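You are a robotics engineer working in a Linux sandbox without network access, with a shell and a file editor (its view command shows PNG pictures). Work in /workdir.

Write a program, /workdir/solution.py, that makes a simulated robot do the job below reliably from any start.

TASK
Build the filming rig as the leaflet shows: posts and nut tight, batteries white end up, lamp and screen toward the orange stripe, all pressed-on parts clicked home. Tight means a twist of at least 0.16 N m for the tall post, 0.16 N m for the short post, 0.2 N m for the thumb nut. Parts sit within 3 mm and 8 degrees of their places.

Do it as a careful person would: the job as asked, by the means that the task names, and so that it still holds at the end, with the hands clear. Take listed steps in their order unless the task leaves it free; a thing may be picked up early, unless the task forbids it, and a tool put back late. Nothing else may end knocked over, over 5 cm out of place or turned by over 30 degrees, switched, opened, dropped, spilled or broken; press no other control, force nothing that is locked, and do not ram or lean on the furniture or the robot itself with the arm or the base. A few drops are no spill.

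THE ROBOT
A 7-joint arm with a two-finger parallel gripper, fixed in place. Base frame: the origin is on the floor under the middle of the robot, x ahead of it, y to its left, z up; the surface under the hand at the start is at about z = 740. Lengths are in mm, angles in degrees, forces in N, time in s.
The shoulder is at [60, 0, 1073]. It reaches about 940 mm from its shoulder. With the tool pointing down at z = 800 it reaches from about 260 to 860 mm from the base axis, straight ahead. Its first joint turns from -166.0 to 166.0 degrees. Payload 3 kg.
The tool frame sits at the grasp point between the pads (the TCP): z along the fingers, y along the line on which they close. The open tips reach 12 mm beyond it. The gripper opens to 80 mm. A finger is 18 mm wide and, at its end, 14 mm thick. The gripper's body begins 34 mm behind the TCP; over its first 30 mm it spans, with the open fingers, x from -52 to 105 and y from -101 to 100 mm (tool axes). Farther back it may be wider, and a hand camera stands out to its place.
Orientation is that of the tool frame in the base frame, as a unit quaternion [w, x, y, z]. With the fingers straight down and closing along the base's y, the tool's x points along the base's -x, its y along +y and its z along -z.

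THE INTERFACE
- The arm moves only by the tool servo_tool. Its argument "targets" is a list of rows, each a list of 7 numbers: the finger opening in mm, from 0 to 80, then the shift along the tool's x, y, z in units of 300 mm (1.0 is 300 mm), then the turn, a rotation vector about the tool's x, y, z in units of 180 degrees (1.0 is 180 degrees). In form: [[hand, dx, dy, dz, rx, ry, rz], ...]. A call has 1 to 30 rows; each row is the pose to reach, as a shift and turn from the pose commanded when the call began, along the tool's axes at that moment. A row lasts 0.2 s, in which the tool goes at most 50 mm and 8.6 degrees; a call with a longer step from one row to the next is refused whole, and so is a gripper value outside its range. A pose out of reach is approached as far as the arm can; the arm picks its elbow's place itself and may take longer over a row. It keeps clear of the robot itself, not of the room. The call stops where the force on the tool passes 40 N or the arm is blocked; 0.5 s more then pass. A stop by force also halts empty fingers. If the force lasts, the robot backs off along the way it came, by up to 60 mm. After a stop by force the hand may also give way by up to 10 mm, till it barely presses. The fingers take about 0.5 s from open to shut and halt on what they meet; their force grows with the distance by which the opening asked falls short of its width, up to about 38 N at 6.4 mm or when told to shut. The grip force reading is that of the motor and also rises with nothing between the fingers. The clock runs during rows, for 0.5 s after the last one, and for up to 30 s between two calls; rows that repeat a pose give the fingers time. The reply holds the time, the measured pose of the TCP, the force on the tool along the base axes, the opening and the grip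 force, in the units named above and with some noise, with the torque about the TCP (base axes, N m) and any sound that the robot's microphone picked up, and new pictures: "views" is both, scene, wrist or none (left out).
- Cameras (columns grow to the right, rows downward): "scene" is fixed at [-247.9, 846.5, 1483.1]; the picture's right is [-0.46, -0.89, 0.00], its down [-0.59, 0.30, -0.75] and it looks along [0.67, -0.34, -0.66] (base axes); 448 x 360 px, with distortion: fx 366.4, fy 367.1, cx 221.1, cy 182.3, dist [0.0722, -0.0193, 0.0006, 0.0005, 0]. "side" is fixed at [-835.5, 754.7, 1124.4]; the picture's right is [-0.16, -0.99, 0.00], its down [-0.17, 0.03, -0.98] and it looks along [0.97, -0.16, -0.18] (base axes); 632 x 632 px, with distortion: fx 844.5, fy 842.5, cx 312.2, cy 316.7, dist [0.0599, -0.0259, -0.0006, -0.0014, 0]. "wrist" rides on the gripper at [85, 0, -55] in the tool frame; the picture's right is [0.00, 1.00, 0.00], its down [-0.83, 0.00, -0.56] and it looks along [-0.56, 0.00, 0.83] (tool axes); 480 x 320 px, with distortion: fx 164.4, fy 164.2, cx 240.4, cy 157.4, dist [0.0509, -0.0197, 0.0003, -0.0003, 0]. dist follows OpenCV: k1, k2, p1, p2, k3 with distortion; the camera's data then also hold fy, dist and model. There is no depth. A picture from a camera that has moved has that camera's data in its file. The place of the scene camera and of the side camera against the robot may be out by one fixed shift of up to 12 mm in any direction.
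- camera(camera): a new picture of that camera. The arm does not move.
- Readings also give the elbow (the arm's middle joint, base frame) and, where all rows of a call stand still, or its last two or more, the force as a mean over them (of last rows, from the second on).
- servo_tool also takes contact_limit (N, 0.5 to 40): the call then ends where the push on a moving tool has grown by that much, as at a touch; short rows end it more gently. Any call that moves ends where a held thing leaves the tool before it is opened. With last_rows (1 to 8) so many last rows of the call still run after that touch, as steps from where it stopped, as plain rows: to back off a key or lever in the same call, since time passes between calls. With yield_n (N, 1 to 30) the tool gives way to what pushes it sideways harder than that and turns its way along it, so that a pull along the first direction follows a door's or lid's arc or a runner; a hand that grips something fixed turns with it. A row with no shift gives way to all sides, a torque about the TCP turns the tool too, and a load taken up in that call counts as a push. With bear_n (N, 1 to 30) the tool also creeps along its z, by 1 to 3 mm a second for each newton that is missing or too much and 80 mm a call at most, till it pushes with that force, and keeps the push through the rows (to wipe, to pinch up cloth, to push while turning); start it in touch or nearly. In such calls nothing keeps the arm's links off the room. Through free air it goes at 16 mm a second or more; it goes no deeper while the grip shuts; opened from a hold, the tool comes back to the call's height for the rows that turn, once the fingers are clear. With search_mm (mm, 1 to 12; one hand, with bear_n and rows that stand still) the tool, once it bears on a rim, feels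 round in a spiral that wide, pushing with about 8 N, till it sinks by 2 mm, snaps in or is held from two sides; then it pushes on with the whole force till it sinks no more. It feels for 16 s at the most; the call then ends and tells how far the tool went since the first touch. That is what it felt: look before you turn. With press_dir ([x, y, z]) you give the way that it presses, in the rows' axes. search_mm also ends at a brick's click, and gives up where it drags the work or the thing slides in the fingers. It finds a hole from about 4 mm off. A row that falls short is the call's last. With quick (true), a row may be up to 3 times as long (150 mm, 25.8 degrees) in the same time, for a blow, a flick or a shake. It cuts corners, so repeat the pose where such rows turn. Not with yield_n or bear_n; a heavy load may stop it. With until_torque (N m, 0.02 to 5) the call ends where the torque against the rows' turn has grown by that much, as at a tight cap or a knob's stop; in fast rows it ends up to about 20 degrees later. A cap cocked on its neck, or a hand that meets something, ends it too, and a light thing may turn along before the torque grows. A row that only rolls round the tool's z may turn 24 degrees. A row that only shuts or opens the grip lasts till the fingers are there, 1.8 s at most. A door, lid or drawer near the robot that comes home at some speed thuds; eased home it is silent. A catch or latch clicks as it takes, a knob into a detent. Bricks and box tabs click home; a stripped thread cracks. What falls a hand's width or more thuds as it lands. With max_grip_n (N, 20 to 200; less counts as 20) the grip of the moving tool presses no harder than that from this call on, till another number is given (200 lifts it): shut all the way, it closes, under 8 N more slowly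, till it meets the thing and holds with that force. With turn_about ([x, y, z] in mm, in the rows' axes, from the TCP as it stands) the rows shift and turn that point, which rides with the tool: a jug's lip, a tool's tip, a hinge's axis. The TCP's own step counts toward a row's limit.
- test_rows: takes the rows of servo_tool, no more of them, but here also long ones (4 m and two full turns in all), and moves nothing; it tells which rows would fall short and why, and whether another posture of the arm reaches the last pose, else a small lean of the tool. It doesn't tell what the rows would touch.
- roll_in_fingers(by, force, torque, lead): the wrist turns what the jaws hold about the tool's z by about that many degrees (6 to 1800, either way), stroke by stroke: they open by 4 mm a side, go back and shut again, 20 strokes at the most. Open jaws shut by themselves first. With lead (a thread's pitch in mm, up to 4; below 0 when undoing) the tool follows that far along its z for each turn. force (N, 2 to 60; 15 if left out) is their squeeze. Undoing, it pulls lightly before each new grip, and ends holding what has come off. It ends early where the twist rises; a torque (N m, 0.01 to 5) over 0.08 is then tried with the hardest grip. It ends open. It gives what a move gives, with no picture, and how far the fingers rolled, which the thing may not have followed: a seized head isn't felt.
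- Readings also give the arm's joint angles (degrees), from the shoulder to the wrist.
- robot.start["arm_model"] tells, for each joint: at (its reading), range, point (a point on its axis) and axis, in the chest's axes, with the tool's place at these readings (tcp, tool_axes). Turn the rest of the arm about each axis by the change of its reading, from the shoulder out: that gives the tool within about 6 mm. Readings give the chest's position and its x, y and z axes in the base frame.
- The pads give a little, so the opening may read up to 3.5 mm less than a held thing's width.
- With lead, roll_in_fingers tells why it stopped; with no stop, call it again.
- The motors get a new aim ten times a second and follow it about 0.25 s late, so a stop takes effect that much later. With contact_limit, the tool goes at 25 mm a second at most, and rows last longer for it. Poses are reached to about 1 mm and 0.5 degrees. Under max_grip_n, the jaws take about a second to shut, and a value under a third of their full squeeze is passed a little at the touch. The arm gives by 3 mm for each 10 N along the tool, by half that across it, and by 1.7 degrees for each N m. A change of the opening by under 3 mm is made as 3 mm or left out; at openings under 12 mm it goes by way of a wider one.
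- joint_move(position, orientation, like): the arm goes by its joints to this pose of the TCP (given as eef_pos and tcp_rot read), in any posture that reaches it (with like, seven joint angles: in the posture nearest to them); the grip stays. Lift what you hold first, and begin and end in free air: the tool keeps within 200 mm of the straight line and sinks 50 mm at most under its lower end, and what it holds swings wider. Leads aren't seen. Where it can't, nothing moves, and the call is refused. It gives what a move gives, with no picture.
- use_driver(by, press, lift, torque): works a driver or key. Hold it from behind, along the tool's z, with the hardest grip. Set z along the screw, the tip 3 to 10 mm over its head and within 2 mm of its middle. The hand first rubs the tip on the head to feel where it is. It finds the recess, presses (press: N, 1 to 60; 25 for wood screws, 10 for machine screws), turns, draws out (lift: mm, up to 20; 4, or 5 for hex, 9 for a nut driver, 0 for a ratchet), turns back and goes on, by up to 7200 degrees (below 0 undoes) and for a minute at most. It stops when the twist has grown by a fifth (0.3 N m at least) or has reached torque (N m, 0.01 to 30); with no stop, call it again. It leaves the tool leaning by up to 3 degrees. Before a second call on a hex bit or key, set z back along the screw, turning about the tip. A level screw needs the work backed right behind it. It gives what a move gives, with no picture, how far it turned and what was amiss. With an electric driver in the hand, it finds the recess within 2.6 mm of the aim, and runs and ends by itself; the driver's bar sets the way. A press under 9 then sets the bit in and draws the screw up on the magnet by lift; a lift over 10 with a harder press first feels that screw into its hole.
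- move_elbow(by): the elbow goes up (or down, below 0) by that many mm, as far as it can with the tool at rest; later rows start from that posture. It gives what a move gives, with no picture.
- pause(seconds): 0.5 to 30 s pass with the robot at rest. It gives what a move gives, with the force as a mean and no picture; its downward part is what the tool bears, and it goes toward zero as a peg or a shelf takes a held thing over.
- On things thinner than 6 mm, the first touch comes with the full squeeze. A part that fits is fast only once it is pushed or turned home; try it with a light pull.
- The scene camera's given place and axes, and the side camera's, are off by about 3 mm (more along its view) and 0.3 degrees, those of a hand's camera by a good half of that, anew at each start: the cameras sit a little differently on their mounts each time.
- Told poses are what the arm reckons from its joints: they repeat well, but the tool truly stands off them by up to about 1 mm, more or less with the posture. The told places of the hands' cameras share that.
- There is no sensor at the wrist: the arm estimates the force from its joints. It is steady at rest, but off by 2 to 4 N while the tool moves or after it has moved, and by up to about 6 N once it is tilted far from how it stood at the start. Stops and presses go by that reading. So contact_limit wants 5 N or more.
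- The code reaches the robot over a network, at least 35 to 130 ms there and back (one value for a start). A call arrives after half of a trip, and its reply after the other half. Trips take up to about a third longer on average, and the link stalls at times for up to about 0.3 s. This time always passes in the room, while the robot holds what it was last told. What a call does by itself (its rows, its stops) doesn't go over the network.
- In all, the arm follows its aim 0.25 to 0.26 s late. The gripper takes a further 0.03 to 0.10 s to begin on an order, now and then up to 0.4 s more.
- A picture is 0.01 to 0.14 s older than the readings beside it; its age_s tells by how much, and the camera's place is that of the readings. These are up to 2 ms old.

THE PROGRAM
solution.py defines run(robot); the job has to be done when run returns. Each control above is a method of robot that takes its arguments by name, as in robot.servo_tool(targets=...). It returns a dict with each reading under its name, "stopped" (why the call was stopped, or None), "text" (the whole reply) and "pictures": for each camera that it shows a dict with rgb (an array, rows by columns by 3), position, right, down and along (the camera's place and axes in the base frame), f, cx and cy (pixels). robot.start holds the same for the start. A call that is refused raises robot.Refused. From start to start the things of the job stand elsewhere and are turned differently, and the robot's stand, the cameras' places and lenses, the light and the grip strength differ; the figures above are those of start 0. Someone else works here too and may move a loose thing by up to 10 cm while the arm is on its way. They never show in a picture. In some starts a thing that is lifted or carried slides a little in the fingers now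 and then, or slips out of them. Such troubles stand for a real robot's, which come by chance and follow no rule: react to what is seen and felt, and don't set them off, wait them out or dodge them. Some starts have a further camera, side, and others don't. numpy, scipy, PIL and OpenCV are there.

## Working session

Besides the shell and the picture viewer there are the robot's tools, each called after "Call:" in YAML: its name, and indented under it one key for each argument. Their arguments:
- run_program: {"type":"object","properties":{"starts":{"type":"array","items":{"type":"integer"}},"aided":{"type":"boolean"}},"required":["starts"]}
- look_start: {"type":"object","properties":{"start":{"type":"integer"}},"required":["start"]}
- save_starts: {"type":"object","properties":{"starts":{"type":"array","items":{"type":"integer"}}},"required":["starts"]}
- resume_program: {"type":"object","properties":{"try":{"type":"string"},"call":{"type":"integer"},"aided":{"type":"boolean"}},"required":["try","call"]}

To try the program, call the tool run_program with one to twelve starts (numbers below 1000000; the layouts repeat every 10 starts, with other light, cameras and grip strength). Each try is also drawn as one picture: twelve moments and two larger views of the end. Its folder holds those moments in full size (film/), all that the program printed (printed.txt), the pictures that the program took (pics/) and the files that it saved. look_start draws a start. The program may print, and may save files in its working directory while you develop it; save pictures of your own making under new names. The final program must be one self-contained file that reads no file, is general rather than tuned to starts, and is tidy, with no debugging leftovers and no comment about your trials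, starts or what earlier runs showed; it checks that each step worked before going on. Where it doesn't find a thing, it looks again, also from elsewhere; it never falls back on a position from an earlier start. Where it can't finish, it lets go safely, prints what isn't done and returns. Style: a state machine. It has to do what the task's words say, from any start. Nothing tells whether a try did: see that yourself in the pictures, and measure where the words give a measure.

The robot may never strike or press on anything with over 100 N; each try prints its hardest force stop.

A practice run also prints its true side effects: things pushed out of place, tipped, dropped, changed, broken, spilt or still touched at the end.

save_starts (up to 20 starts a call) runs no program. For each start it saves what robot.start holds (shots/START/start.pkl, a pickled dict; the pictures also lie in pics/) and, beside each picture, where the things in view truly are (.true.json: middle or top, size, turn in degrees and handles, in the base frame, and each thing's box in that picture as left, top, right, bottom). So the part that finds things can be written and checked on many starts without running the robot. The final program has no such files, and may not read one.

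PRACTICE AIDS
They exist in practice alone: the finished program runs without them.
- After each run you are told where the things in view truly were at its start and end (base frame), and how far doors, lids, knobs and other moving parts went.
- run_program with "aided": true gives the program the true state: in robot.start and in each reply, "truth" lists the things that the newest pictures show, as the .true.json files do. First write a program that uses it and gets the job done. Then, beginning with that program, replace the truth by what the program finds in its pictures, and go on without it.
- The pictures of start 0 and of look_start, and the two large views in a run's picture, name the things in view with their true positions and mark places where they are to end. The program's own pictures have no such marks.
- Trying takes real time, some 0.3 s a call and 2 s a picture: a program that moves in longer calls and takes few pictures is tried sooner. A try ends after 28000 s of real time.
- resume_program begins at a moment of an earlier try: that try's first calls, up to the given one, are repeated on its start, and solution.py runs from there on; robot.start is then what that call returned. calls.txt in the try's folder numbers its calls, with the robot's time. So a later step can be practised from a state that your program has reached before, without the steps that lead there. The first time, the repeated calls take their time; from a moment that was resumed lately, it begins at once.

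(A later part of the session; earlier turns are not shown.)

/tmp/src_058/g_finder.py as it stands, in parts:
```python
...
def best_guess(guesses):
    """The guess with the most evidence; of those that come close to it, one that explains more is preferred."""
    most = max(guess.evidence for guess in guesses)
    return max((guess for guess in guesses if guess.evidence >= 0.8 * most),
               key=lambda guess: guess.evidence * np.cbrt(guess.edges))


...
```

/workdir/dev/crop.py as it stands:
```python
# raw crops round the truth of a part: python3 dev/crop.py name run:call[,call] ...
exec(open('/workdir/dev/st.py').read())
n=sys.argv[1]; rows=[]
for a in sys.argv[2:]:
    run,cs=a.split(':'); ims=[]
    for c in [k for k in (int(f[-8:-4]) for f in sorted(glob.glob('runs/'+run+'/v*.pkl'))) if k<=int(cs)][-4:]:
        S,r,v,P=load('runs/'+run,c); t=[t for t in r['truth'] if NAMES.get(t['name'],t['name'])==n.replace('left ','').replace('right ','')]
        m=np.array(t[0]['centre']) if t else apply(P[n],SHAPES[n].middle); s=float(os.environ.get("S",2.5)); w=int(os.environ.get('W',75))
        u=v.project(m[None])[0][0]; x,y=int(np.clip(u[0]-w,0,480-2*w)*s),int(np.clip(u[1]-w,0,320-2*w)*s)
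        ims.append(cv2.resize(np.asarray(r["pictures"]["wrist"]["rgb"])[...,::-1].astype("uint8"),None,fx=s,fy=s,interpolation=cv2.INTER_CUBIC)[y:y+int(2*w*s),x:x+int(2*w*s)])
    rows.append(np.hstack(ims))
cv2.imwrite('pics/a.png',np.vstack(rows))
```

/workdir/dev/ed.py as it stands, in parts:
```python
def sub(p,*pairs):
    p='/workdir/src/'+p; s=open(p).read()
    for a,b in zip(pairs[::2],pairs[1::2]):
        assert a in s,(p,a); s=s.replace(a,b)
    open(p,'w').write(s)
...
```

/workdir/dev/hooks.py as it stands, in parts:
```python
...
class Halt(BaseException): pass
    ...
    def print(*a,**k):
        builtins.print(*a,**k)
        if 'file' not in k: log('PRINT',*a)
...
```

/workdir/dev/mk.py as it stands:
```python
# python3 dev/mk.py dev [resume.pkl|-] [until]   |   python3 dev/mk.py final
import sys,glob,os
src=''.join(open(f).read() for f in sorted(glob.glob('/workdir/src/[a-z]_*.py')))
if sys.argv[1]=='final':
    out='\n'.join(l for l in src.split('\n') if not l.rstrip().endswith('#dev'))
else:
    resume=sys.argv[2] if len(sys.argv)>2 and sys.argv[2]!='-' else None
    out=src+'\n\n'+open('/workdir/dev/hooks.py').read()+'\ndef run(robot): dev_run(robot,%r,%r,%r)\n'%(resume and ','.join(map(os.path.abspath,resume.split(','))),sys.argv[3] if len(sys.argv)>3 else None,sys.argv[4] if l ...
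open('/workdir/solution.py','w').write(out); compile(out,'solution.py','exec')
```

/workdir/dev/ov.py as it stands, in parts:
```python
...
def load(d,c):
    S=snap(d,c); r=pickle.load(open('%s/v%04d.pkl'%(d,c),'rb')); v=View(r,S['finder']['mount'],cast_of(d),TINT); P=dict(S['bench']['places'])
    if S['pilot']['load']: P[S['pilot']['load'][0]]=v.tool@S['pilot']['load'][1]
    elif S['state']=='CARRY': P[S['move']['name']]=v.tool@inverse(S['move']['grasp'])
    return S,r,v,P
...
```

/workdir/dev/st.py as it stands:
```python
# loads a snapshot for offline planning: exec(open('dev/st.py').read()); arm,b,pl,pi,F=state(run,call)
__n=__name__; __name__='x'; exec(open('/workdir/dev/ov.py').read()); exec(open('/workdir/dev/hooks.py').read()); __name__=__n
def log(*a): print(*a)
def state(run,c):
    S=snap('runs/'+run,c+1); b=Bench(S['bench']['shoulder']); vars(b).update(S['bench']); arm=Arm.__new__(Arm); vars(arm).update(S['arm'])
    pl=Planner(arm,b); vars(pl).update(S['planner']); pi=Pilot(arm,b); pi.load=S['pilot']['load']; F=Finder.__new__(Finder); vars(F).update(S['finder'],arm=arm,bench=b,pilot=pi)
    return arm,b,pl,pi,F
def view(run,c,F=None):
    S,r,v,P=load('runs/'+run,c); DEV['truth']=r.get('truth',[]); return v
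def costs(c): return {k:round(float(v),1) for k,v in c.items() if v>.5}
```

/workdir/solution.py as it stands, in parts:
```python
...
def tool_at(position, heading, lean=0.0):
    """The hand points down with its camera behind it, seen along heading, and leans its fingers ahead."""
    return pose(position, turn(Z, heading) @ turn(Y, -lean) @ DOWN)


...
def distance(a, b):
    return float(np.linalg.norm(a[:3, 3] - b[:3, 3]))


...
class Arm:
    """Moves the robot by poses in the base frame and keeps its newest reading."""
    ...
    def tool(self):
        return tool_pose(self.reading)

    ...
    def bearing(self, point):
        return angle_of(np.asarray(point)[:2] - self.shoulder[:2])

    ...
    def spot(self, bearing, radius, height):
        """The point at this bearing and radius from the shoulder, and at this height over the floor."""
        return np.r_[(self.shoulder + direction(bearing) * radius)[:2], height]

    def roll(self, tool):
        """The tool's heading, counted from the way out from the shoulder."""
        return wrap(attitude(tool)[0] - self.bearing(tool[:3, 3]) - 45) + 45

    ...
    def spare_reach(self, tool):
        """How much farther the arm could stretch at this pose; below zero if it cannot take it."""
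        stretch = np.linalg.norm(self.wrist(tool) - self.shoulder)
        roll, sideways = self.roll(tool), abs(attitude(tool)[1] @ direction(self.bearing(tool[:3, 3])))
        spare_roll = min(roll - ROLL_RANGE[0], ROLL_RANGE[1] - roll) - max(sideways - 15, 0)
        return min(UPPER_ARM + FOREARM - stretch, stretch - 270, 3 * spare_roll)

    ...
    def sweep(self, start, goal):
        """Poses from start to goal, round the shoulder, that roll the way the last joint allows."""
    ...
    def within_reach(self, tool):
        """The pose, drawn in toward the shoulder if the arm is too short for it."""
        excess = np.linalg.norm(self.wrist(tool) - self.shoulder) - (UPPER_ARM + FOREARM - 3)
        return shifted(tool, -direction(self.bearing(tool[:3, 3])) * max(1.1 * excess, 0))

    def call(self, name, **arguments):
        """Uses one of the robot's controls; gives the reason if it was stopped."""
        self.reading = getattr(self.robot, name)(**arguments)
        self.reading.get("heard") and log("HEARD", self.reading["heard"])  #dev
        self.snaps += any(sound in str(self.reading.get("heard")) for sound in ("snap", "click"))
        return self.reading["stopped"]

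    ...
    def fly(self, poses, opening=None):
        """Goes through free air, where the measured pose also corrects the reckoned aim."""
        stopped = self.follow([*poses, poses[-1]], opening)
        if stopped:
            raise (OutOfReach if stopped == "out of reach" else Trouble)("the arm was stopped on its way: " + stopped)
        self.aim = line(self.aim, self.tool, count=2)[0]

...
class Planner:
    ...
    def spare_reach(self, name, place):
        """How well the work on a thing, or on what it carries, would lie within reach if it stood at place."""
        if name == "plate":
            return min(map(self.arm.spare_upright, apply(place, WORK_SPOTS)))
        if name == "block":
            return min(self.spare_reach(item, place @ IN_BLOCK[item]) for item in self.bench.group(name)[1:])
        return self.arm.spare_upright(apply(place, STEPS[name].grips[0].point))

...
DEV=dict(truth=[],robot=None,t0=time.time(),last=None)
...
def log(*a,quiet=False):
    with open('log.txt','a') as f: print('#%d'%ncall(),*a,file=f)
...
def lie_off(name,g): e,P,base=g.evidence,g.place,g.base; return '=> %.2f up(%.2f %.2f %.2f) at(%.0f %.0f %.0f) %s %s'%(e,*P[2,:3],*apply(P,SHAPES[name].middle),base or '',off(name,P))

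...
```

View /workdir/pics/b.png

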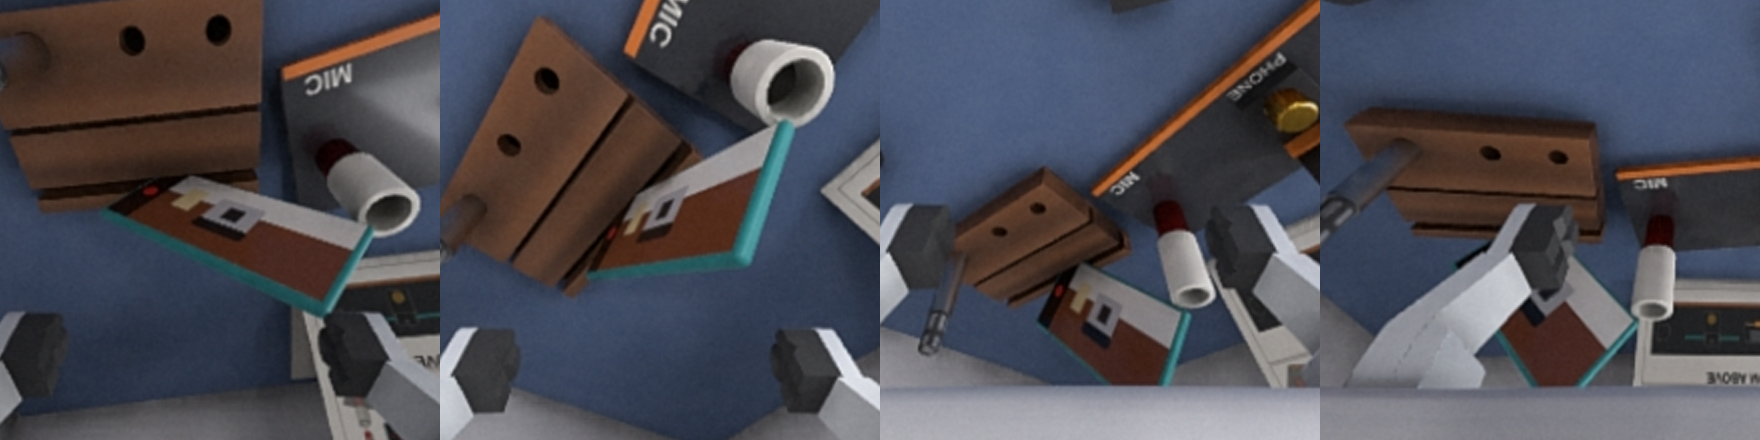

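```bash
cd /workdir; cat src/g_finder.py src/d_search.py
```

```text
# ---------------------------------------------------------------- finding things

CONVINCING, FAINT = 0.23, 0.13  # the evidence needed for a thing at a new place, and at its known place
YAW_STEPS = {"plate": 4, "leaflet": 6, "block": 10, "lamp": 10, "cradle": 10}


@dataclass(frozen=True)
class Guess:
    """A place at which a missing thing may be."""
    evidence: float
    place: np.ndarray
    edges: float = 0  # how many edge points of the pictures it explains
    base: str = None

    def weighted(self, factor):
        return replace(self, evidence=self.evidence * factor)


NO_GUESS = Guess(0, np.eye(4))


def best_guess(guesses):
    """The guess with the most evidence; of those that come close to it, one that explains more is preferred."""
    most = max(guess.evidence for guess in guesses)
    return max((guess for guess in guesses if guess.evidence >= 0.8 * most),
               key=lambda guess: guess.evidence * np.cbrt(guess.edges))


class Finder:
    """Keeps the bench's places true with the cameras."""

    def __init__(self, arm, bench, pilot):
        self.arm, self.bench, self.pilot = arm, bench, pilot
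        self.mount = np.eye(4)
        self.needed = dict.fromkeys(STEPS, CONVINCING)  # for a fallen part; less after each search in vain
        self.cast = colour_cast(arm.reading["pictures"]["wrist"]["rgb"])
        scene = View(arm.reading, self.mount, colour_cast(arm.reading["pictures"]["scene"]["rgb"]), camera="scene")
        self.tint = scene.tint
        bench.note(scene)
        self.bearing = self._bearing_of_job(scene)

    def _bearing_of_job(self, scene):
        """The way from the shoulder to the orange and wooden things that the fixed camera sees."""
        cells = self.bench.cells + Z * (self.bench.table + 10)
        pixels, visible = scene.project(cells)
        visible &= (depth_in(self.bench.rim, cells) > 0) & (np.linalg.norm(cells - self.arm.shoulder, axis=1) < 1050)
        weights = scene.at(scene.colours["orange"], pixels[visible]) + 1e-4
        return self.arm.bearing(np.average(cells[visible], axis=0, weights=weights))

    def look(self):
        reading = {**self.arm.reading, **self.arm.robot.camera(camera="wrist")}
        view = View(reading, self.mount, self.cast, self.tint)
        saw(reading, view)  #dev
        if not self.pilot.load:
            self.bench.note(view)
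        return view

    def look_from(self, tools):
        views = []
        for tool in tools:
            if self.pilot.route(tool, 80):
                with contextlib.suppress(OutOfReach):
                    self.pilot.travel(tool, 80)
                views.append(self.look())
        return views

    def stations(self, radius, height, sides, roll=0):
        """Poses on an arc round the shoulder, as far as they are free."""
        return self.free(tool_at(self.arm.spot(bearing, radius, self.bench.table + height), bearing + roll)
                         for bearing in self.bearing + np.array(sides))

    def free(self, tools):
        return [tool for tool in tools if self.pilot.clearance([tool], 80) > 20]

    def overview(self, turned=0):
        return (self.look_from(self.stations(400, 340, (turned - 20, turned, turned + 20)))
                + self.look_from(self.stations(520, 340, (turned - 12, turned + 12)))
                + self.look_from(self.stations(560, 250, np.arange(30, -31, -15) + turned)))

    def far_views(self, turned=0):
        return (self.look_from(self.stations(750, 250, np.array((-30, -15, 0, 15)) + turned, 80))
                + self.look_from(self.stations(750, 250, np.array((15, 30)) + turned, -80)))

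    def survey(self):
        """Finds all things, and the camera's true mount from how the pictures agree on them."""
        views = [self.look()]
        for tool in self.stations(520, 340, (0, -10, 10, -20, 20))[:1]:
            self.arm.fly(self.arm.sweep(self.arm.aim, tool))
        for turned in (0, 40, -40):
            views = views[-10:] + self.overview(turned)
            self.search(("plate", "leaflet"), views)
            if "plate" in self.bench.places and "leaflet" in self.bench.places:
                break
        else:
            raise Trouble("the plate and the leaflet were not found")
        plate = self.bench.places["plate"]
        self.bearing = self.arm.bearing(plate[:3, 3])
        views += self.far_views()
        round_plate = [tool_at(apply(plate, spot), self.bearing + roll, lean) for spot, roll, lean in (
            ((70, -40, 190), -70, 10), ((60, -60, 165), 0, 15), ((-60, -70, 165), -20, 25), ((-80, -40, 190), 40, 0),
            ((0, -50, 180), 95, 10), ((0, -20, 210), 165, 0))]
        close = self.look_from(map(self.arm.within_reach, self.free(round_plate)))
        self.calibrate(["plate"], close, views)
        self.search(LOOSE, views + close)
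        self.calibrate([name for name in LOOSE if name in self.bench.places and name != "leaflet"], views + close)

    def calibrate(self, names, views, others=()):
        """Corrects the camera's mount and the table's height by these things; the other views get the mount too."""
        before = self.bench.places[names[0]][2, 3]
        self.mount, places = calibrate(views, self.bench.things(names), self.bench.others(names))
        rise = places[0][2, 3] - before
        self.bench.table += rise
        for name in [name for name in self.bench.places if name not in self.bench.bases]:
            motion = places[names.index(name)] @ inverse(self.bench.places[name]) if name in names else pose(Z * rise)
            self.bench.move(name, motion)
        for view in others:
            view.mount = self.mount
        log("mount", self.mount[:3, 3].round(2), "table %.2f" % self.bench.table)  #dev

    def search(self, names, views, middle=None, radius=620):
        """Searches the pictures for those of the things that are missing, within radius of middle."""
        bench = self.bench
        if middle is None:
            middle = self.arm.shoulder + direction(self.bearing) * 680
        views = [view.knowing(bench.others()) for view in views]
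        volume = Volume(views, bench.others(["leaflet"]), middle - radius, middle + radius, bench.table,
                        lambda cells: bench.is_open(cells) & (np.hypot(*(cells - middle)[:, :2].T) < radius))
        for name in [name for name in names if name in bench.missing]:
            yaws = [0] if name in ROUND else range(0, 360, YAW_STEPS.get(name, 15))
            places = volume.likely_places(SHAPES[name], LEANING if name == "leaflet" else np.eye(4), yaws)
            places = (place for place in itertools.islice(places, 150) if self.has_room(name, place, 12))
            judged = []
            while len(judged) in (0, 12, 24) and all(guess.evidence < 1.7 * CONVINCING for guess in judged):
                judged += [self.judge(name, place, views) for place in itertools.islice(places, 12)] or [NO_GUESS]
            best = best_guess(judged)
            if best.evidence:
                pivot = pose(apply(best.place, SHAPES[name].middle))
                retries = [pivot @ upright(yaw=180) @ inverse(pivot) @ best.place]
                if best.evidence < 2 * CONVINCING:
                    retries += [shifted(best.place, 5 * direction(side)) for side in range(0, 360, 90)]
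                best = best_guess([best, *(self.judge(name, place, views) for place in retries)])
            log("search", name, "%.2f:" % best.evidence + " ".join("%.2f" % g.evidence for g in judged), off(name, best.place))  #dev
            if best.evidence > CONVINCING:
                bench.regain(name, best.place)

    def judge(self, name, place, views, tipping=0):
        """The guess that comes of fitting a missing thing near place."""
        things = [(SHAPES[member], place @ inside) for member, inside in self.bench.missing[name].items()]
        views = sorted(views, key=lambda view: distance(view.camera, place))[:6]
        freedom = (15, 15, tipping / 2, tipping, tipping, 0 if name in ROUND and abs(place[2, 2]) > 0.9 else 15)
        pivot = pose(apply(place, SHAPES[name].middle))
        fit = fit_things(things, views, pivot, freedom, self.bench.others(), (7, 5, 3, 2, 1.5))
        return Guess(fit.evidence, fit.motion @ place, fit.edges).weighted(self.has_room(name, fit.motion @ place, 4))

    def best_lie(self, name, views, middle, radius, hints=()):
        """The guess near middle, or near one of the hinted places, that best explains the pictures of a fallen part."""
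        bench, shape = self.bench, SHAPES[name]
        if len(views) < 2:
            return NO_GUESS
        for other in filter(bench.is_loose, list(bench.places)):  # the falling part may have knocked these
            if np.hypot(*(bench.places[other][:3, 3] - middle)[:2]) < radius + SHAPES[other].radius:
                self.refit(other, views)
        views = [view.knowing(bench.others()) for view in views]
        offsets = np.array(list(itertools.product(np.arange(-radius, radius + 1, 4.5), repeat=2)))
        spots = bench.surface(middle + np.c_[offsets, np.zeros(len(offsets))][np.hypot(*offsets.T) <= radius])
        spots = spots[bench.is_open(spots)]
        starts = [(hint, 10) for hint in hints]
        for rest, tipping in itertools.product(rests(name), (0, 10)):
            top = apply(rest, shape.middles[0])[2] + np.abs(rest[2, :3]) @ shape.halves[0]
            taken = spots[sum(view.table_share(spots + top * Z) > 0.7 for view in views) < len(views) - 1]
            lies = [upright(yaw=yaw) @ lie for lie in (leanings(name, rest) if tipping else [rest])
                    for yaw in ((0,) if name in ROUND and abs(lie[2, 2]) > 0.99 else range(0, 360, 12))]
            places = itertools.islice(likely_lies(shape, lies, taken, views), 40) if len(taken) else ()
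            places = (place for place in places
                      if self.has_room(name, place, 8) and (not tipping or bench.touches(name, place, 10)))
            starts += [(place, tipping) for place in itertools.islice(places, 4)]
        found = [NO_GUESS]
        for place, tipping in starts:
            guess = self.judge(name, place, views, tipping)
            found.append(guess.weighted(0.95 * bench.touches(name, guess.place, 3)) if tipping else guess)
        for base, home in bench.holders(name):
            if np.hypot(*(home[:3, 3] - middle)[:2]) < radius + 30:
                fit = self.fit_in_holder(name, home, base, views, bench.others(), 30)
                found.append(Guess(1.1 * fit.evidence, fit.motion @ home, fit.edges, base))
        found = [guess.weighted(np.mean([view.isolation(shape, guess.place) for view in views])) for guess in found]
        log("lie", name, len(spots), "(%d %d r%d)" % (*middle[:2], radius), " ".join("%.2f" % g.evidence for g in found[1:] if g.evidence > .1), lie_off(name, best_guess(found)))  #dev
        return best_guess(found)

    def examine(self, name, place, earlier=0):
        """Finds from near by just how a part lies that is about at place; tells whether it is there.

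        earlier is the evidence that other pictures have given for that place.
        """
        bench, shape = self.bench, SHAPES[name]
        for _ in range(3):
            middle = apply(place, shape.middle)
            bench.put(name, place)
            views = self.look_from(self.pilot.viewpoints(middle, shape.radius + 70, 4, [name]))
            bench.mislay(name, middle)
            guess = self.best_lie(name, views, middle, 25 + shape.radius / 2, [place])
            evidence, place = guess.evidence, guess.place
            if evidence > FAINT and np.linalg.norm(apply(place, shape.middle) - middle) < 5:
                evidence = max(evidence, (evidence + earlier) / 2)
            if evidence < FAINT or np.linalg.norm(apply(place, shape.middle) - middle) < 20:
                break
        if evidence > self.needed[name]:
            bench.regain(name, place)
            bench.put(name, place, guess.base)
        return name in bench.places

    def seek(self, name, start):
        """Goes over the table, outward from start, until it finds a part that may lie in any way."""
        bench = self.bench
        tiles = start + np.array([(x + y % 2 / 2, y * 0.87, 0) for x in range(-6, 7) for y in range(-6, 7)]) * 210
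        tiles = [tile for tile in tiles if bench.is_open(tile + 50 * np.array([X, -X, Y, -Y])).any()]
        for tile in sorted(tiles, key=lambda tile: np.linalg.norm(tile - start))[:14]:
            views = self.look_from(self.pilot.viewpoints(bench.surface(tile[None])[0] + 20 * Z, 190, 4))
            guess = self.best_lie(name, views, tile, 135)
            if guess.evidence > FAINT and self.examine(name, guess.place, guess.evidence):
                return
        self.needed[name] = max(self.needed[name] - 0.04, FAINT)
        bench.mislay(name, start + np.r_[np.random.default_rng().uniform(-60, 60, 2), 0])

    def has_room(self, name, place, overlap):
        """Whether the thing could stand there, given how far it may seem to overlap with others."""
        points = apply(place, SHAPES[name].cloud[::3])
        return points[:, 2].min() > self.bench.table - overlap and all(
            shape.gap(apply(inverse(other), points)).min() > -min(overlap, 0.7 * shape.halves.min(1).max())
            for shape, other in self.bench.others(["leaflet"]) if shape.radius > 0.55 * SHAPES[name].radius)

    @staticmethod
    def fit_in_holder(name, place, base, views, blockers, play=0):
        """Fits a part that may stick above its seat, or lean, wedge and slide by play in its slot in the block."""
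        if name not in IN_SLOTS or base != "block":
            return best_fit([(SHAPES[name], place)], views, place, (1.5, 1.5, 4, 2, 2, 0 if name in ROUND else 3),
                            blockers, [(0, 0, z, 0, 0, 0) for z in (0, 6, 12)])
        slides = range(-play, play + 1, 6)
        fits = [best_fit([(SHAPES[name], place)], views, place, freedom, blockers,
                         [(x, 0, z, tilt, 0, 0) for x in slides for tilt in tilts])
                for z, tilts, freedom in ((0, (0, -2, 2, -4, 4, -6, 6), (3, 0.5, 0, 1, 0, 0.5)),
                                          (13, (-26, -18, 18, 26), (3, 2, 2, 4, 2, 1)))[:2 if play > 20 else 1]]
        return max(fits, key=lambda fit: fit.evidence)

    def refit(self, name, views, slack=5.0):
        """Corrects the place of a thing and of all that it carries; tells whether the pictures show it there."""
        bench, group, place = self.bench, self.bench.group(name), self.bench.places[name]
        blockers = bench.others(group)
        if self.pilot.load:
            blockers.append((SHAPES[self.pilot.load[0]], views[-1].tool @ self.pilot.load[1]))
        if name in IN_SLOTS and name in bench.bases:
            fit = self.fit_in_holder(name, place, bench.bases[name], views, blockers, 6 * int(slack // 6))
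        else:
            freedom = (slack, slack, 0, 0, 0, 0 if name in ROUND and abs(place[2, 2]) > 0.9 else slack)
            starts = [UNMOVED, (0, 0, 0, 0, 0, 180)] if name == "clamp" and bench.stands(name) else [UNMOVED]
            fit = max((best_fit(bench.things(group), views, upright(*place[:3, 3]), freedom, blockers, starts, reaches)
                       for reaches in ((2, 2, 1.5), (4, 3, 2, 1.5), (8, 5, 3, 2, 1.5))[:3 if slack > 4 else 2]),
                      key=lambda fit: fit.evidence)
        log("refit", name, told(fit, bench.places[name]), off(name, fit.motion @ bench.places[name]))  #dev
        if fit.evidence > FAINT:
            bench.move(name, fit.motion)
        return fit.evidence > FAINT

    def views_of(self, name):
        """Pictures of a thing's upper part from two sides."""
        shape, place = SHAPES[name], self.bench.places[name]
        target = apply(place, (*shape.middle[:2], 0.8 * shape.high[2]))
        return self.look_from(self.pilot.viewpoints(target, shape.radius, 2, self.bench.group(name)))

    def locate(self, name):
        """Looks at a thing on the table from two sides, then farther round; tells whether it was still in its place."""
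        views, last = self.views_of(name), self.bench.places[name][:3, 3]
        if self.refit(name, views):
            return True
        self.bench.lose(name)
        views += self.look_from(self.pilot.viewpoints(last + 30 * Z, 200, 3))
        self.search([name], views, last, 170 + SHAPES[name].radius)
        if name in self.bench.missing and name in STEPS:
            self.bench.mislay(name, last)
        return False

    def hunt(self):
        """Looks for what is missing: near where it was last seen, then over the whole table."""
        bench, turned = self.bench, np.random.default_rng().uniform(-8, 8)
        for name, spot in list(bench.last_seen.items()):
            self.seek(name, spot)
        if bench.missing:
            self.search(LOOSE, self.overview(turned) + self.far_views(turned))
        for name in [name for name in bench.missing if name in STEPS and name not in bench.last_seen]:
            self.seek(name, self.arm.shoulder + direction(self.bearing) * 680)

    def vanished(self, view):
        """The things on the table at whose places the picture shows bare table."""
        bench, gone = self.bench, []
        for name in [name for name in bench.places if name not in bench.bases and name != "leaflet"]:
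            group, place = bench.group(name), bench.places[name]
            if distance(place, view.camera) < 400 and view.project(place[None, :3, 3], border=15)[1][0]:
                bare = colour_match(bench.things(group), [view], bench.others(group), "table")
                bare > 0.3 and log("bare", name, "%.2f" % bare, off(name, bench.places[name]))  #dev
                gone += [name] if bare > 0.6 else []
        return gone

    def follow_slide(self, view):
        """Corrects the held part's pose if the picture shows that it has slid in the fingers."""
        name, held = self.pilot.load
        shape, place, down = SHAPES[name], view.tool @ held, -view.tool[2, :3] * (1, 0, 1)
        fit = best_fit([(shape, place)], [view], view.tool, (1, 0.7, 2, 0.3, 0.5, 0.3), (),
                       [(*down * drop, 0, 0, 0) for drop in range(0, 25, 2)])
        unmoved = best_fit([(shape, place)], [view], view.tool, (1, 0.7, 0.5, 0.3, 0.5, 0.3), (), [UNMOVED])
        log("held", name, told(fit, place, view.tool), "s0 %.2f c0 %.2f" % (unmoved.support, unmoved.colour), "w%.1f" % self.arm.width, off(name, place), off(name, fit.motion @ place))  #dev
        clearer = fit.seen > 35 and fit.support > max(0.33, unmoved.support + 0.17)
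        if clearer and distance(fit.motion @ place, place) > 1.5:
            log("SLID", name, off(name, fit.motion @ place))  #dev
            self.pilot.load = name, inverse(view.tool) @ fit.motion @ place


# ---------------------------------------------------------------- searching the table


class Volume:
    """The colours that several pictures show, on average, at the cells of a grid above a part of the table.

    The pixels of known things count as showing no colour.
    """
    STEPS, LAYERS = np.array([4.0, 4.0, 6.0]), 18

    def __init__(self, views, known, low, high, table, wanted):
        self.origin = np.array([low[0], low[1], table])
        self.size = tuple((np.subtract(high, low)[:2] // self.STEPS[:2] + 1).astype(int))
        self.floor = self.origin + np.indices((*self.size, 1)).reshape(3, -1).T * self.STEPS
        self.wanted = wanted(self.floor)
        columns = np.flatnonzero(self.wanted)
        names = list(views[0].colours)
        means = np.zeros((len(names), self.LAYERS, len(self.floor)), np.float16)
        covers = [view.cover(known) for view in views]
        for layer in range(self.LAYERS):
            cells = self.floor[columns] + Z * (2 + layer * self.STEPS[2])
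            sums, weights = np.zeros((len(names), len(cells))), np.full(len(cells), 0.1)
            for view, cover in zip(views, covers):
                pixels, visible = view.project(cells, border=1)
                pixels = pixels[visible]
                weight = np.minimum(250 / np.linalg.norm(cells[visible] - view.camera[:3, 3], axis=1), 1) ** 2
                new = 1 - view.at(cover, pixels)
                sums[:, visible] += np.array([view.at(view.colours[name], pixels) for name in names]) * weight * new
                weights[visible] += weight * (0.3 + 0.7 * new)
            means[:, layer, columns] = sums / weights
        self.colours = dict(zip(names, means.reshape(len(names), self.LAYERS, *self.size)))

    def _add(self, scores, colour, patterns, weight):
        """Adds, for each pattern of offsets and each cell of the floor, the mean of a colour at those offsets."""
        cells = np.rint((patterns - 2 * Z) / self.STEPS).astype(int)
        margin = np.abs(cells[..., :2]).max()
        padded = np.pad(np.float32(self.colours[colour]), ((0, 0), (margin, margin), (margin, margin)))
        padded *= weight / patterns.shape[1]
        for score, offsets in zip(scores, cells + (margin, margin, 0)):
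            for x, y, layer in offsets:
                score += padded[np.clip(layer, 0, self.LAYERS - 1), x:x + self.size[0], y:y + self.size[1]]

    def likely_places(self, shape, rest, yaws):
        """The places on the table where the shape's colours best fill its edges and end at them, best first."""
        rows, colours = shape.edges
        point, outward = rows[:, 0], rows[:, 2] + rows[:, 3]
        inner = apply(rest, point - np.minimum(2.5, shape.halves.min(0)) * outward)
        outer = apply(rest, point + 6 * outward)
        usable = (outer[:, 2] < self.STEPS[2] * (self.LAYERS - 1)) & np.any(rows[:, 2] != rows[:, 3], axis=1)
        shares = {colour: count ** 0.5 for colour, count in Counter(colours[usable]).items() if colour != "any"}
        scores = np.zeros((len(yaws), *self.size), np.float32)
        for (colour, share), (side, sign) in itertools.product(shares.items(), ((inner, 1), (outer, -0.8))):
            chosen = np.random.default_rng(0).permutation(side[usable & (colours == colour)])[:70]
            patterns = np.array([chosen @ turn(Z, yaw).T for yaw in yaws])
            self._add(scores, colour, patterns, sign * share / sum(shares.values()))
        scores[:, ~self.wanted.reshape(self.size)] = -1
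        while scores.max() > 0.03:
            k, x, y = np.unravel_index(scores.argmax(), scores.shape)
            yield upright(*(self.origin + (x, y, 0) * self.STEPS), yaws[k]) @ rest
            alike = np.abs(wrap(np.array(yaws) - yaws[k])) < 50
            scores[alike, max(x - 6, 0):x + 7, max(y - 6, 0):y + 7] = -1


def likely_lies(shape, lies, spots, views):
    """The places at which the pictures show most of the shape's edges, best first.

    Each of the lies is tried with the middle of the shape's body over each of the spots.
    """
    lies = [shifted(lie, -apply(lie, shape.middles[0]) * (1, 1, 0)) for lie in lies]
    scores = np.mean([[view.likeness(shape, lie, spots) for lie in lies] for view in views], axis=0).prod(1)
    while scores.max() > 0:
        k, spot = np.unravel_index(scores.argmax(), scores.shape)
        yield shifted(lies[k], spots[spot])
        alike = [np.trace(lie[:3, :3].T @ lies[k][:3, :3]) > 2.6 for lie in lies]
        scores[np.ix_(alike, np.linalg.norm(spots - spots[spot], axis=1) < 15)] = 0
```

```bash
cd /workdir; export OMP_NUM_THREADS=1 OPENBLAS_NUM_THREADS=1; ls runs/058_start7013/s0{55,56,57,58,59}* | tr '\n' ' '; cat > /tmp/a.py <<'E'
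import pickle,glob,numpy as np
np.set_printoptions(precision=2,suppress=True,linewidth=160)
for f in sorted(glob.glob('runs/058_start7013/s0[56]*')):
    c=int(f.split('/s')[-1][:4])
    if 555<c<620:
        S=pickle.load(open(f,'rb')); P=S['bench']['places'].get('cover'); m=S['move']
        print(f[-18:], 'z',None if P is None else P[:3,2], 'x',None if P is None else P[:3,0], 'goal z',m and m['goal'][:3,2])
for c in (558,564,582,590,599):
    print(c,[t for t in pickle.load(open(f'runs/058_start7013/v{c:04d}.pkl','rb'))['truth'] if 'cover' in t['name']])
E
python3 /tmp/a.py; S=4 W=45 python3 dev/crop.py cover 058_start7013:556 058_start7013:582
```

```text
runs/058_start7013/s0556_APPROACH.pkl runs/058_start7013/s0558_GRIP.pkl runs/058_start7013/s0561_CARRY.pkl runs/058_start7013/s0563_SET_DOWN.pkl runs/058_start7013/s0582_APPROACH.pkl runs/058_start7013/s0582_PLAN.pkl runs/058_start7013/s0588_APPROACH.pkl runs/058_start7013/s0588_PLAN.pkl runs/058_start7013/s0590_GRIP.pkl runs/058_start7013/s0596_CARRY.pkl runs/058_start7013/s0598_SET_DOWN.pkl s0556_APPROACH.pkl z [ 0.  0. -1.] x [ 0.32 -0.95 -0.  ] goal z [-0. -1. -0.]
013/s0558_GRIP.pkl z [ 0.  0. -1.] x [ 0.31 -0.95 -0.  ] goal z [-0. -1. -0.]
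13/s0561_CARRY.pkl z [ 0.  0. -1.] x [ 0.31 -0.95 -0.  ] goal z [-0. -1. -0.]
s0563_SET_DOWN.pkl z None x None goal z [-0. -1. -0.]
s0582_APPROACH.pkl z [ 0.02  1.   -0.  ] x [ 0. -0. -1.] goal z [0.   0.28 0.96]
013/s0582_PLAN.pkl z [ 0.02  1.   -0.  ] x [ 0. -0. -1.] goal z [-0. -1. -0.]
s0588_APPROACH.pkl z [-0.  1. -0.] x [ 0. -0. -1.] goal z [0.   0.14 0.99]
013/s0588_PLAN.pkl z [-0.  1. -0.] x [ 0. -0. -1.] goal z [0.   0.28 0.96]
013/s0590_GRIP.pkl z [-0.  1. -0.] x [ 0. -0. -1.] goal z [0.   0.14 0.99]
13/s0596_CARRY.pkl z [-0.  1. -0.] x [ 0. -0. -1.] goal z [0.   0.14 0.99]
s0598_SET_DOWN.pkl z None x None goal z [0.   0.14 0.99]
s0617_APPROACH.pkl z [ 0.  0. -1.] x [-0. -1. -0.] goal z [-0. -1. -0.]
013/s0617_PLAN.pkl z [ 0.  0. -1.] x [-0. -1. -0.] goal z [0.   0.14 0.99]
013/s0619_GRIP.pkl z [ 0.  0. -1.] x [-0. -1. -0.] goal z [-0. -1. -0.]
558 [{'name': 'battery cover', 'centre': [226.0, 537.0, 749.0], 'size': [60.0, 24.0, 18.0], 'yaw': -72.0, 'tilt': 180, 'foot_top_z': [740.0, 758.0]}]
564 [{'name': 'battery cover', 'centre': [207.0, 477.0, 789.0], 'size': [60.0, 24.0, 18.0], 'yaw': -1.0, 'tilt': 90, 'foot_top_z': [759.0, 819.0]}]
582 [{'name': 'battery cover', 'centre': [208.0, 478.0, 770.0], 'size': [60.0, 24.0, 18.0], 'yaw': 90.0, 'tilt': 90, 'foot_top_z': [740.0, 800.0]}]
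590 [{'name': 'battery cover', 'centre': [208.0, 478.0, 770.0], 'size': [60.0, 24.0, 18.0], 'yaw': 90.0, 'tilt': 90, 'foot_top_z': [740.0, 800.0]}]
599 [{'name': 'battery cover', 'centre': [144.0, 471.0, 773.0], 'size': [60.0, 24.0, 18.0], 'yaw': -90.0, 'tilt': 172, 'foot_top_z': [760.0, 787.0]}]ls: cannot access 'runs/058_start7013/s057*': No such file or directory
```

View /workdir/pics/a.png

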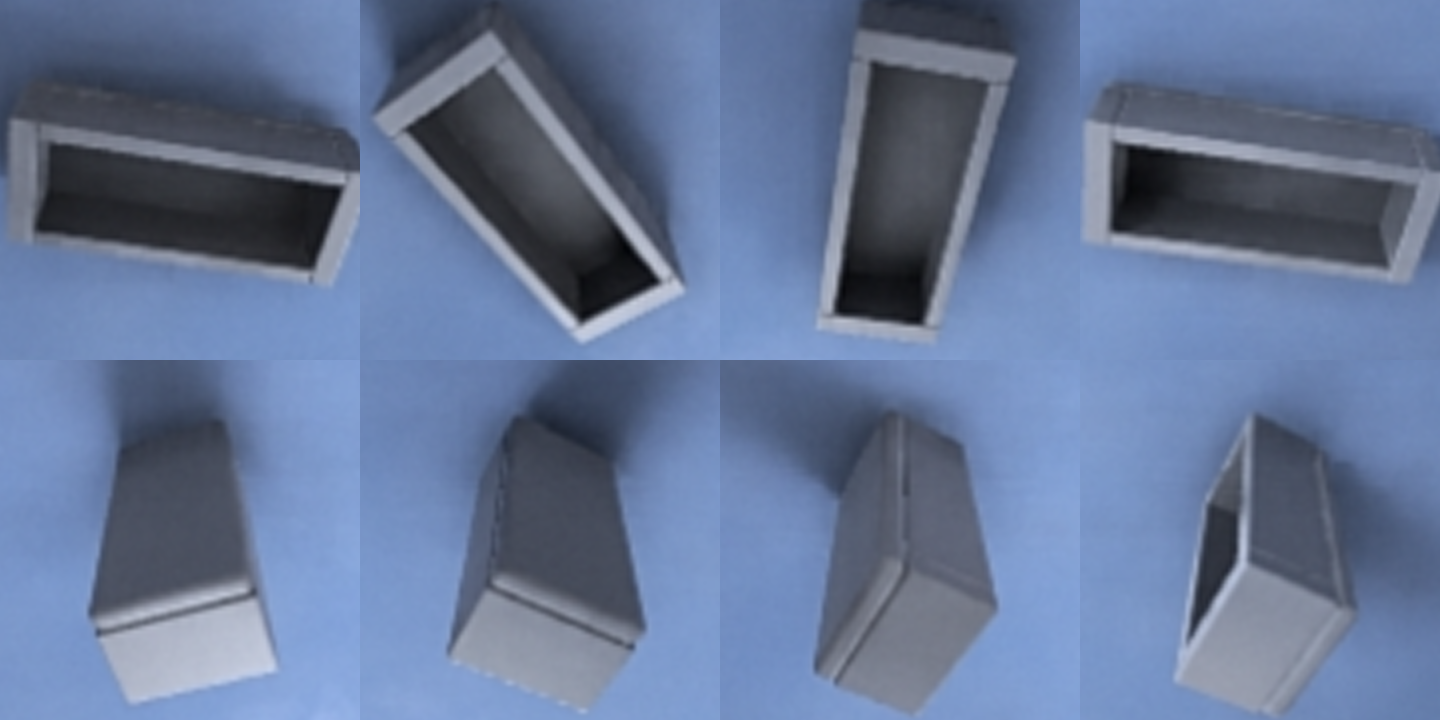

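```bash
cd /workdir; cat dev/ed.py; python3 - <<'E'
exec(open('dev/ed.py').read())
sub('src/g_finder.py','''        log("lie", name, len(spots), "(%d %d r%d)" % (*middle[:2], radius), " ".join("%.2f" % g.evidence for g in found[1:] if g.evidence > .1), lie_off(name, best_guess(found)))  #dev
        return best_guess(found)
''','''        least = 0.85 * max(guess.evidence for guess in found)
        expected = [guess for guess in found for hint in hints
                    if guess.evidence > least and guess.place[:3, 2] @ hint[:3, 2] > 0.7]
        log("lie", name, len(spots), "(%d %d r%d)" % (*middle[:2], radius), " ".join("%.2f" % g.evidence for g in found[1:] if g.evidence > .1), lie_off(name, best_guess(expected or found)))  #dev
        return best_guess(expected or found)
''')
E
python3 dev/mk.py dev; cat >> solution.py <<'E'

def run(robot):
    DEV.update(robot=robot)
    arm=Arm(robot); rng=np.random.default_rng(5); b0=arm.bearing(arm.tool[:3,3])
    fix=robot.start['eef_pos'][0]>341.4 and robot.start['eef_pos'][0]<341.6
    flips=0
    for k in range(70):
        r=rng.choice([350,370,400,450,520,600,700]); t=arm.within_reach(tool_at(arm.spot(b0+rng.uniform(-25,25),r,rng.uniform(1000,1040)),0))
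        t=arm.within_reach(tool_at(t[:3,3],arm.bearing(t[:3,3])+rng.choice([0,45,-45,85,-85,135,180]),rng.choice([0,18])))
        if arm.spare_reach(t)<2: continue
        q=arm.reading['joint angles']; note=''
        if fix and abs(q[2])>20 and q[1]<25:
            before=arm.tool; t0=arm.reading['time']; s=arm.call('move_elbow',by=400); note='ELBOW %s -> %s moved %.2f t%.1f %s'%(np.round(q[:3]),np.round(arm.reading['joint angles'][:3]),distance(before,arm.tool),arm.reading['time']-t0,s)
        try: arm.fly([arm.within_reach(x) for x in arm.sweep(arm.aim,t)])
        except Trouble as e: note+=' '+str(e)
        q=arm.reading['joint angles']; log(k,r,'roll %.0f'%arm.roll(t),np.round(q),'err %.1f'%distance(arm.tool,t),note); flips+=abs(q[2])>90
    print('fix',fix,'flips',flips)
E
```

```text
def sub(p,*pairs):
    p='/workdir/src/'+p; s=open(p).read()
    for a,b in zip(pairs[::2],pairs[1::2]):
        assert a in s,(p,a); s=s.replace(a,b)
    open(p,'w').write(s)
def between(p,a,b,new):
    p='/workdir/src/'+p; s=open(p).read(); i=s.index(a); j=s.index(b,i) if b else len(s); open(p,'w').write(s[:i]+new+s[j:])Traceback (most recent call last):
  File "<stdin>", line 2, in <module>
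  File "<string>", line 2, in sub
FileNotFoundError: [Errno 2] No such file or directory: '/workdir/src/src/g_finder.py'
```

Call:
run_program:
  starts: [0,1]
  aided: true

```text
start 0: the program ran to its end; ended at 353 s after 117 calls; force stops 0; side effects: none; picture: runs/059_start0/film.png
truly, at the start (base frame, mm): rig plate middle [494.0, 590.0, 757.0], turned -41.0 degrees; phone cradle middle [188.0, 840.0, 788.0], turned -18.0 degrees; smartphone middle [778.0, 441.0, 781.0], turned -46.0 degrees; microphone middle [746.0, 340.0, 795.0], turned -46.0 degrees; lamp filter middle [744.0, 407.0, 790.0], turned -46.0 degrees; battery middle [670.0, 419.0, 770.0], turned -46.0 degrees; battery middle [704.0, 383.0, 770.0], turned -46.0 degrees; tall post middle [308.0, 758.0, 776.0], turned 128.0 degrees; short post middle [467.0, 385.0, 764.0], turned 115.0 degrees; thumb nut middle [343.0, 506.0, 749.0], turned 169.0 degrees; video lamp middle [348.0, 834.0, 777.0], turned -63.0 degrees; battery cover middle [249.0, 557.0, 749.0], turned -57.0 degrees; top clamp middle [423.0, 461.0, 751.0], turned -35.0 degrees; microphone holder middle [566.0, 308.0, 762.0], turned -35.0 degrees; windscreen middle [698.0, 268.0, 762.0], turned -76.0 degrees
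truly, at the end (base frame, mm): rig plate middle [494.0, 590.0, 757.0], turned -41.0 degrees; phone cradle middle [188.0, 840.0, 788.0], turned -18.0 degrees; smartphone middle [778.0, 441.0, 781.0], turned -46.0 degrees; microphone middle [746.0, 340.0, 795.0], turned -46.0 degrees; lamp filter middle [744.0, 407.0, 790.0], turned -46.0 degrees; battery middle [670.0, 419.0, 770.0], turned -46.0 degrees; battery middle [704.0, 383.0, 770.0], turned -46.0 degrees; tall post middle [308.0, 758.0, 776.0], turned 128.0 degrees; short post middle [467.0, 385.0, 764.0], turned 115.0 degrees; thumb nut middle [343.0, 506.0, 749.0], turned 169.0 degrees; video lamp middle [348.0, 834.0, 777.0], turned -63.0 degrees; battery cover middle [249.0, 557.0, 749.0], turned -57.0 degrees; top clamp middle [423.0, 461.0, 751.0], turned -35.0 degrees; microphone holder middle [566.0, 308.0, 762.0], turned -35.0 degrees; windscreen middle [698.0, 268.0, 762.0], turned -76.0 degrees
fix True flips 0

start 1: the program ran to its end; ended at 275 s after 87 calls; force stops 18, the hardest at 58 N; side effects: none; picture: runs/059_start1/film.png
truly, at the start (base frame, mm): rig plate middle [515.0, 620.0, 757.0], turned -61.0 degrees; phone cradle middle [151.0, 801.0, 788.0], turned -86.0 degrees; smartphone middle [813.0, 439.0, 781.0], turned -51.0 degrees; microphone middle [772.0, 342.0, 795.0], turned -51.0 degrees; lamp filter middle [775.0, 409.0, 790.0], turned -51.0 degrees; battery middle [703.0, 427.0, 770.0], turned -51.0 degrees; battery middle [734.0, 388.0, 770.0], turned -51.0 degrees; tall post middle [252.0, 750.0, 776.0], turned 121.0 degrees; short post middle [422.0, 368.0, 764.0], turned 156.0 degrees; thumb nut middle [331.0, 487.0, 749.0], turned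 156.0 degrees; video lamp middle [378.0, 834.0, 777.0], turned -52.0 degrees; battery cover middle [201.0, 653.0, 749.0], turned -44.0 degrees; top clamp middle [431.0, 498.0, 751.0], turned -63.0 degrees; microphone holder middle [605.0, 401.0, 762.0], turned -29.0 degrees; windscreen middle [710.0, 293.0, 762.0], turned -10.0 degrees
truly, at the end (base frame, mm): rig plate middle [515.0, 620.0, 757.0], turned -61.0 degrees; phone cradle middle [151.0, 801.0, 788.0], turned -86.0 degrees; smartphone middle [813.0, 439.0, 781.0], turned -51.0 degrees; microphone middle [772.0, 342.0, 795.0], turned -51.0 degrees; lamp filter middle [775.0, 409.0, 790.0], turned -51.0 degrees; battery middle [703.0, 427.0, 770.0], turned -51.0 degrees; battery middle [734.0, 388.0, 770.0], turned -51.0 degrees; tall post middle [252.0, 750.0, 776.0], turned 121.0 degrees; short post middle [422.0, 368.0, 764.0], turned 156.0 degrees; thumb nut middle [331.0, 487.0, 749.0], turned 156.0 degrees; video lamp middle [378.0, 834.0, 777.0], turned -52.0 degrees; battery cover middle [201.0, 653.0, 749.0], turned -44.0 degrees; top clamp middle [431.0, 498.0, 751.0], turned -63.0 degrees; microphone holder middle [605.0, 401.0, 762.0], turned -29.0 degrees; windscreen middle [710.0, 293.0, 762.0], turned -10.0 degrees
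fix False flips 0
```

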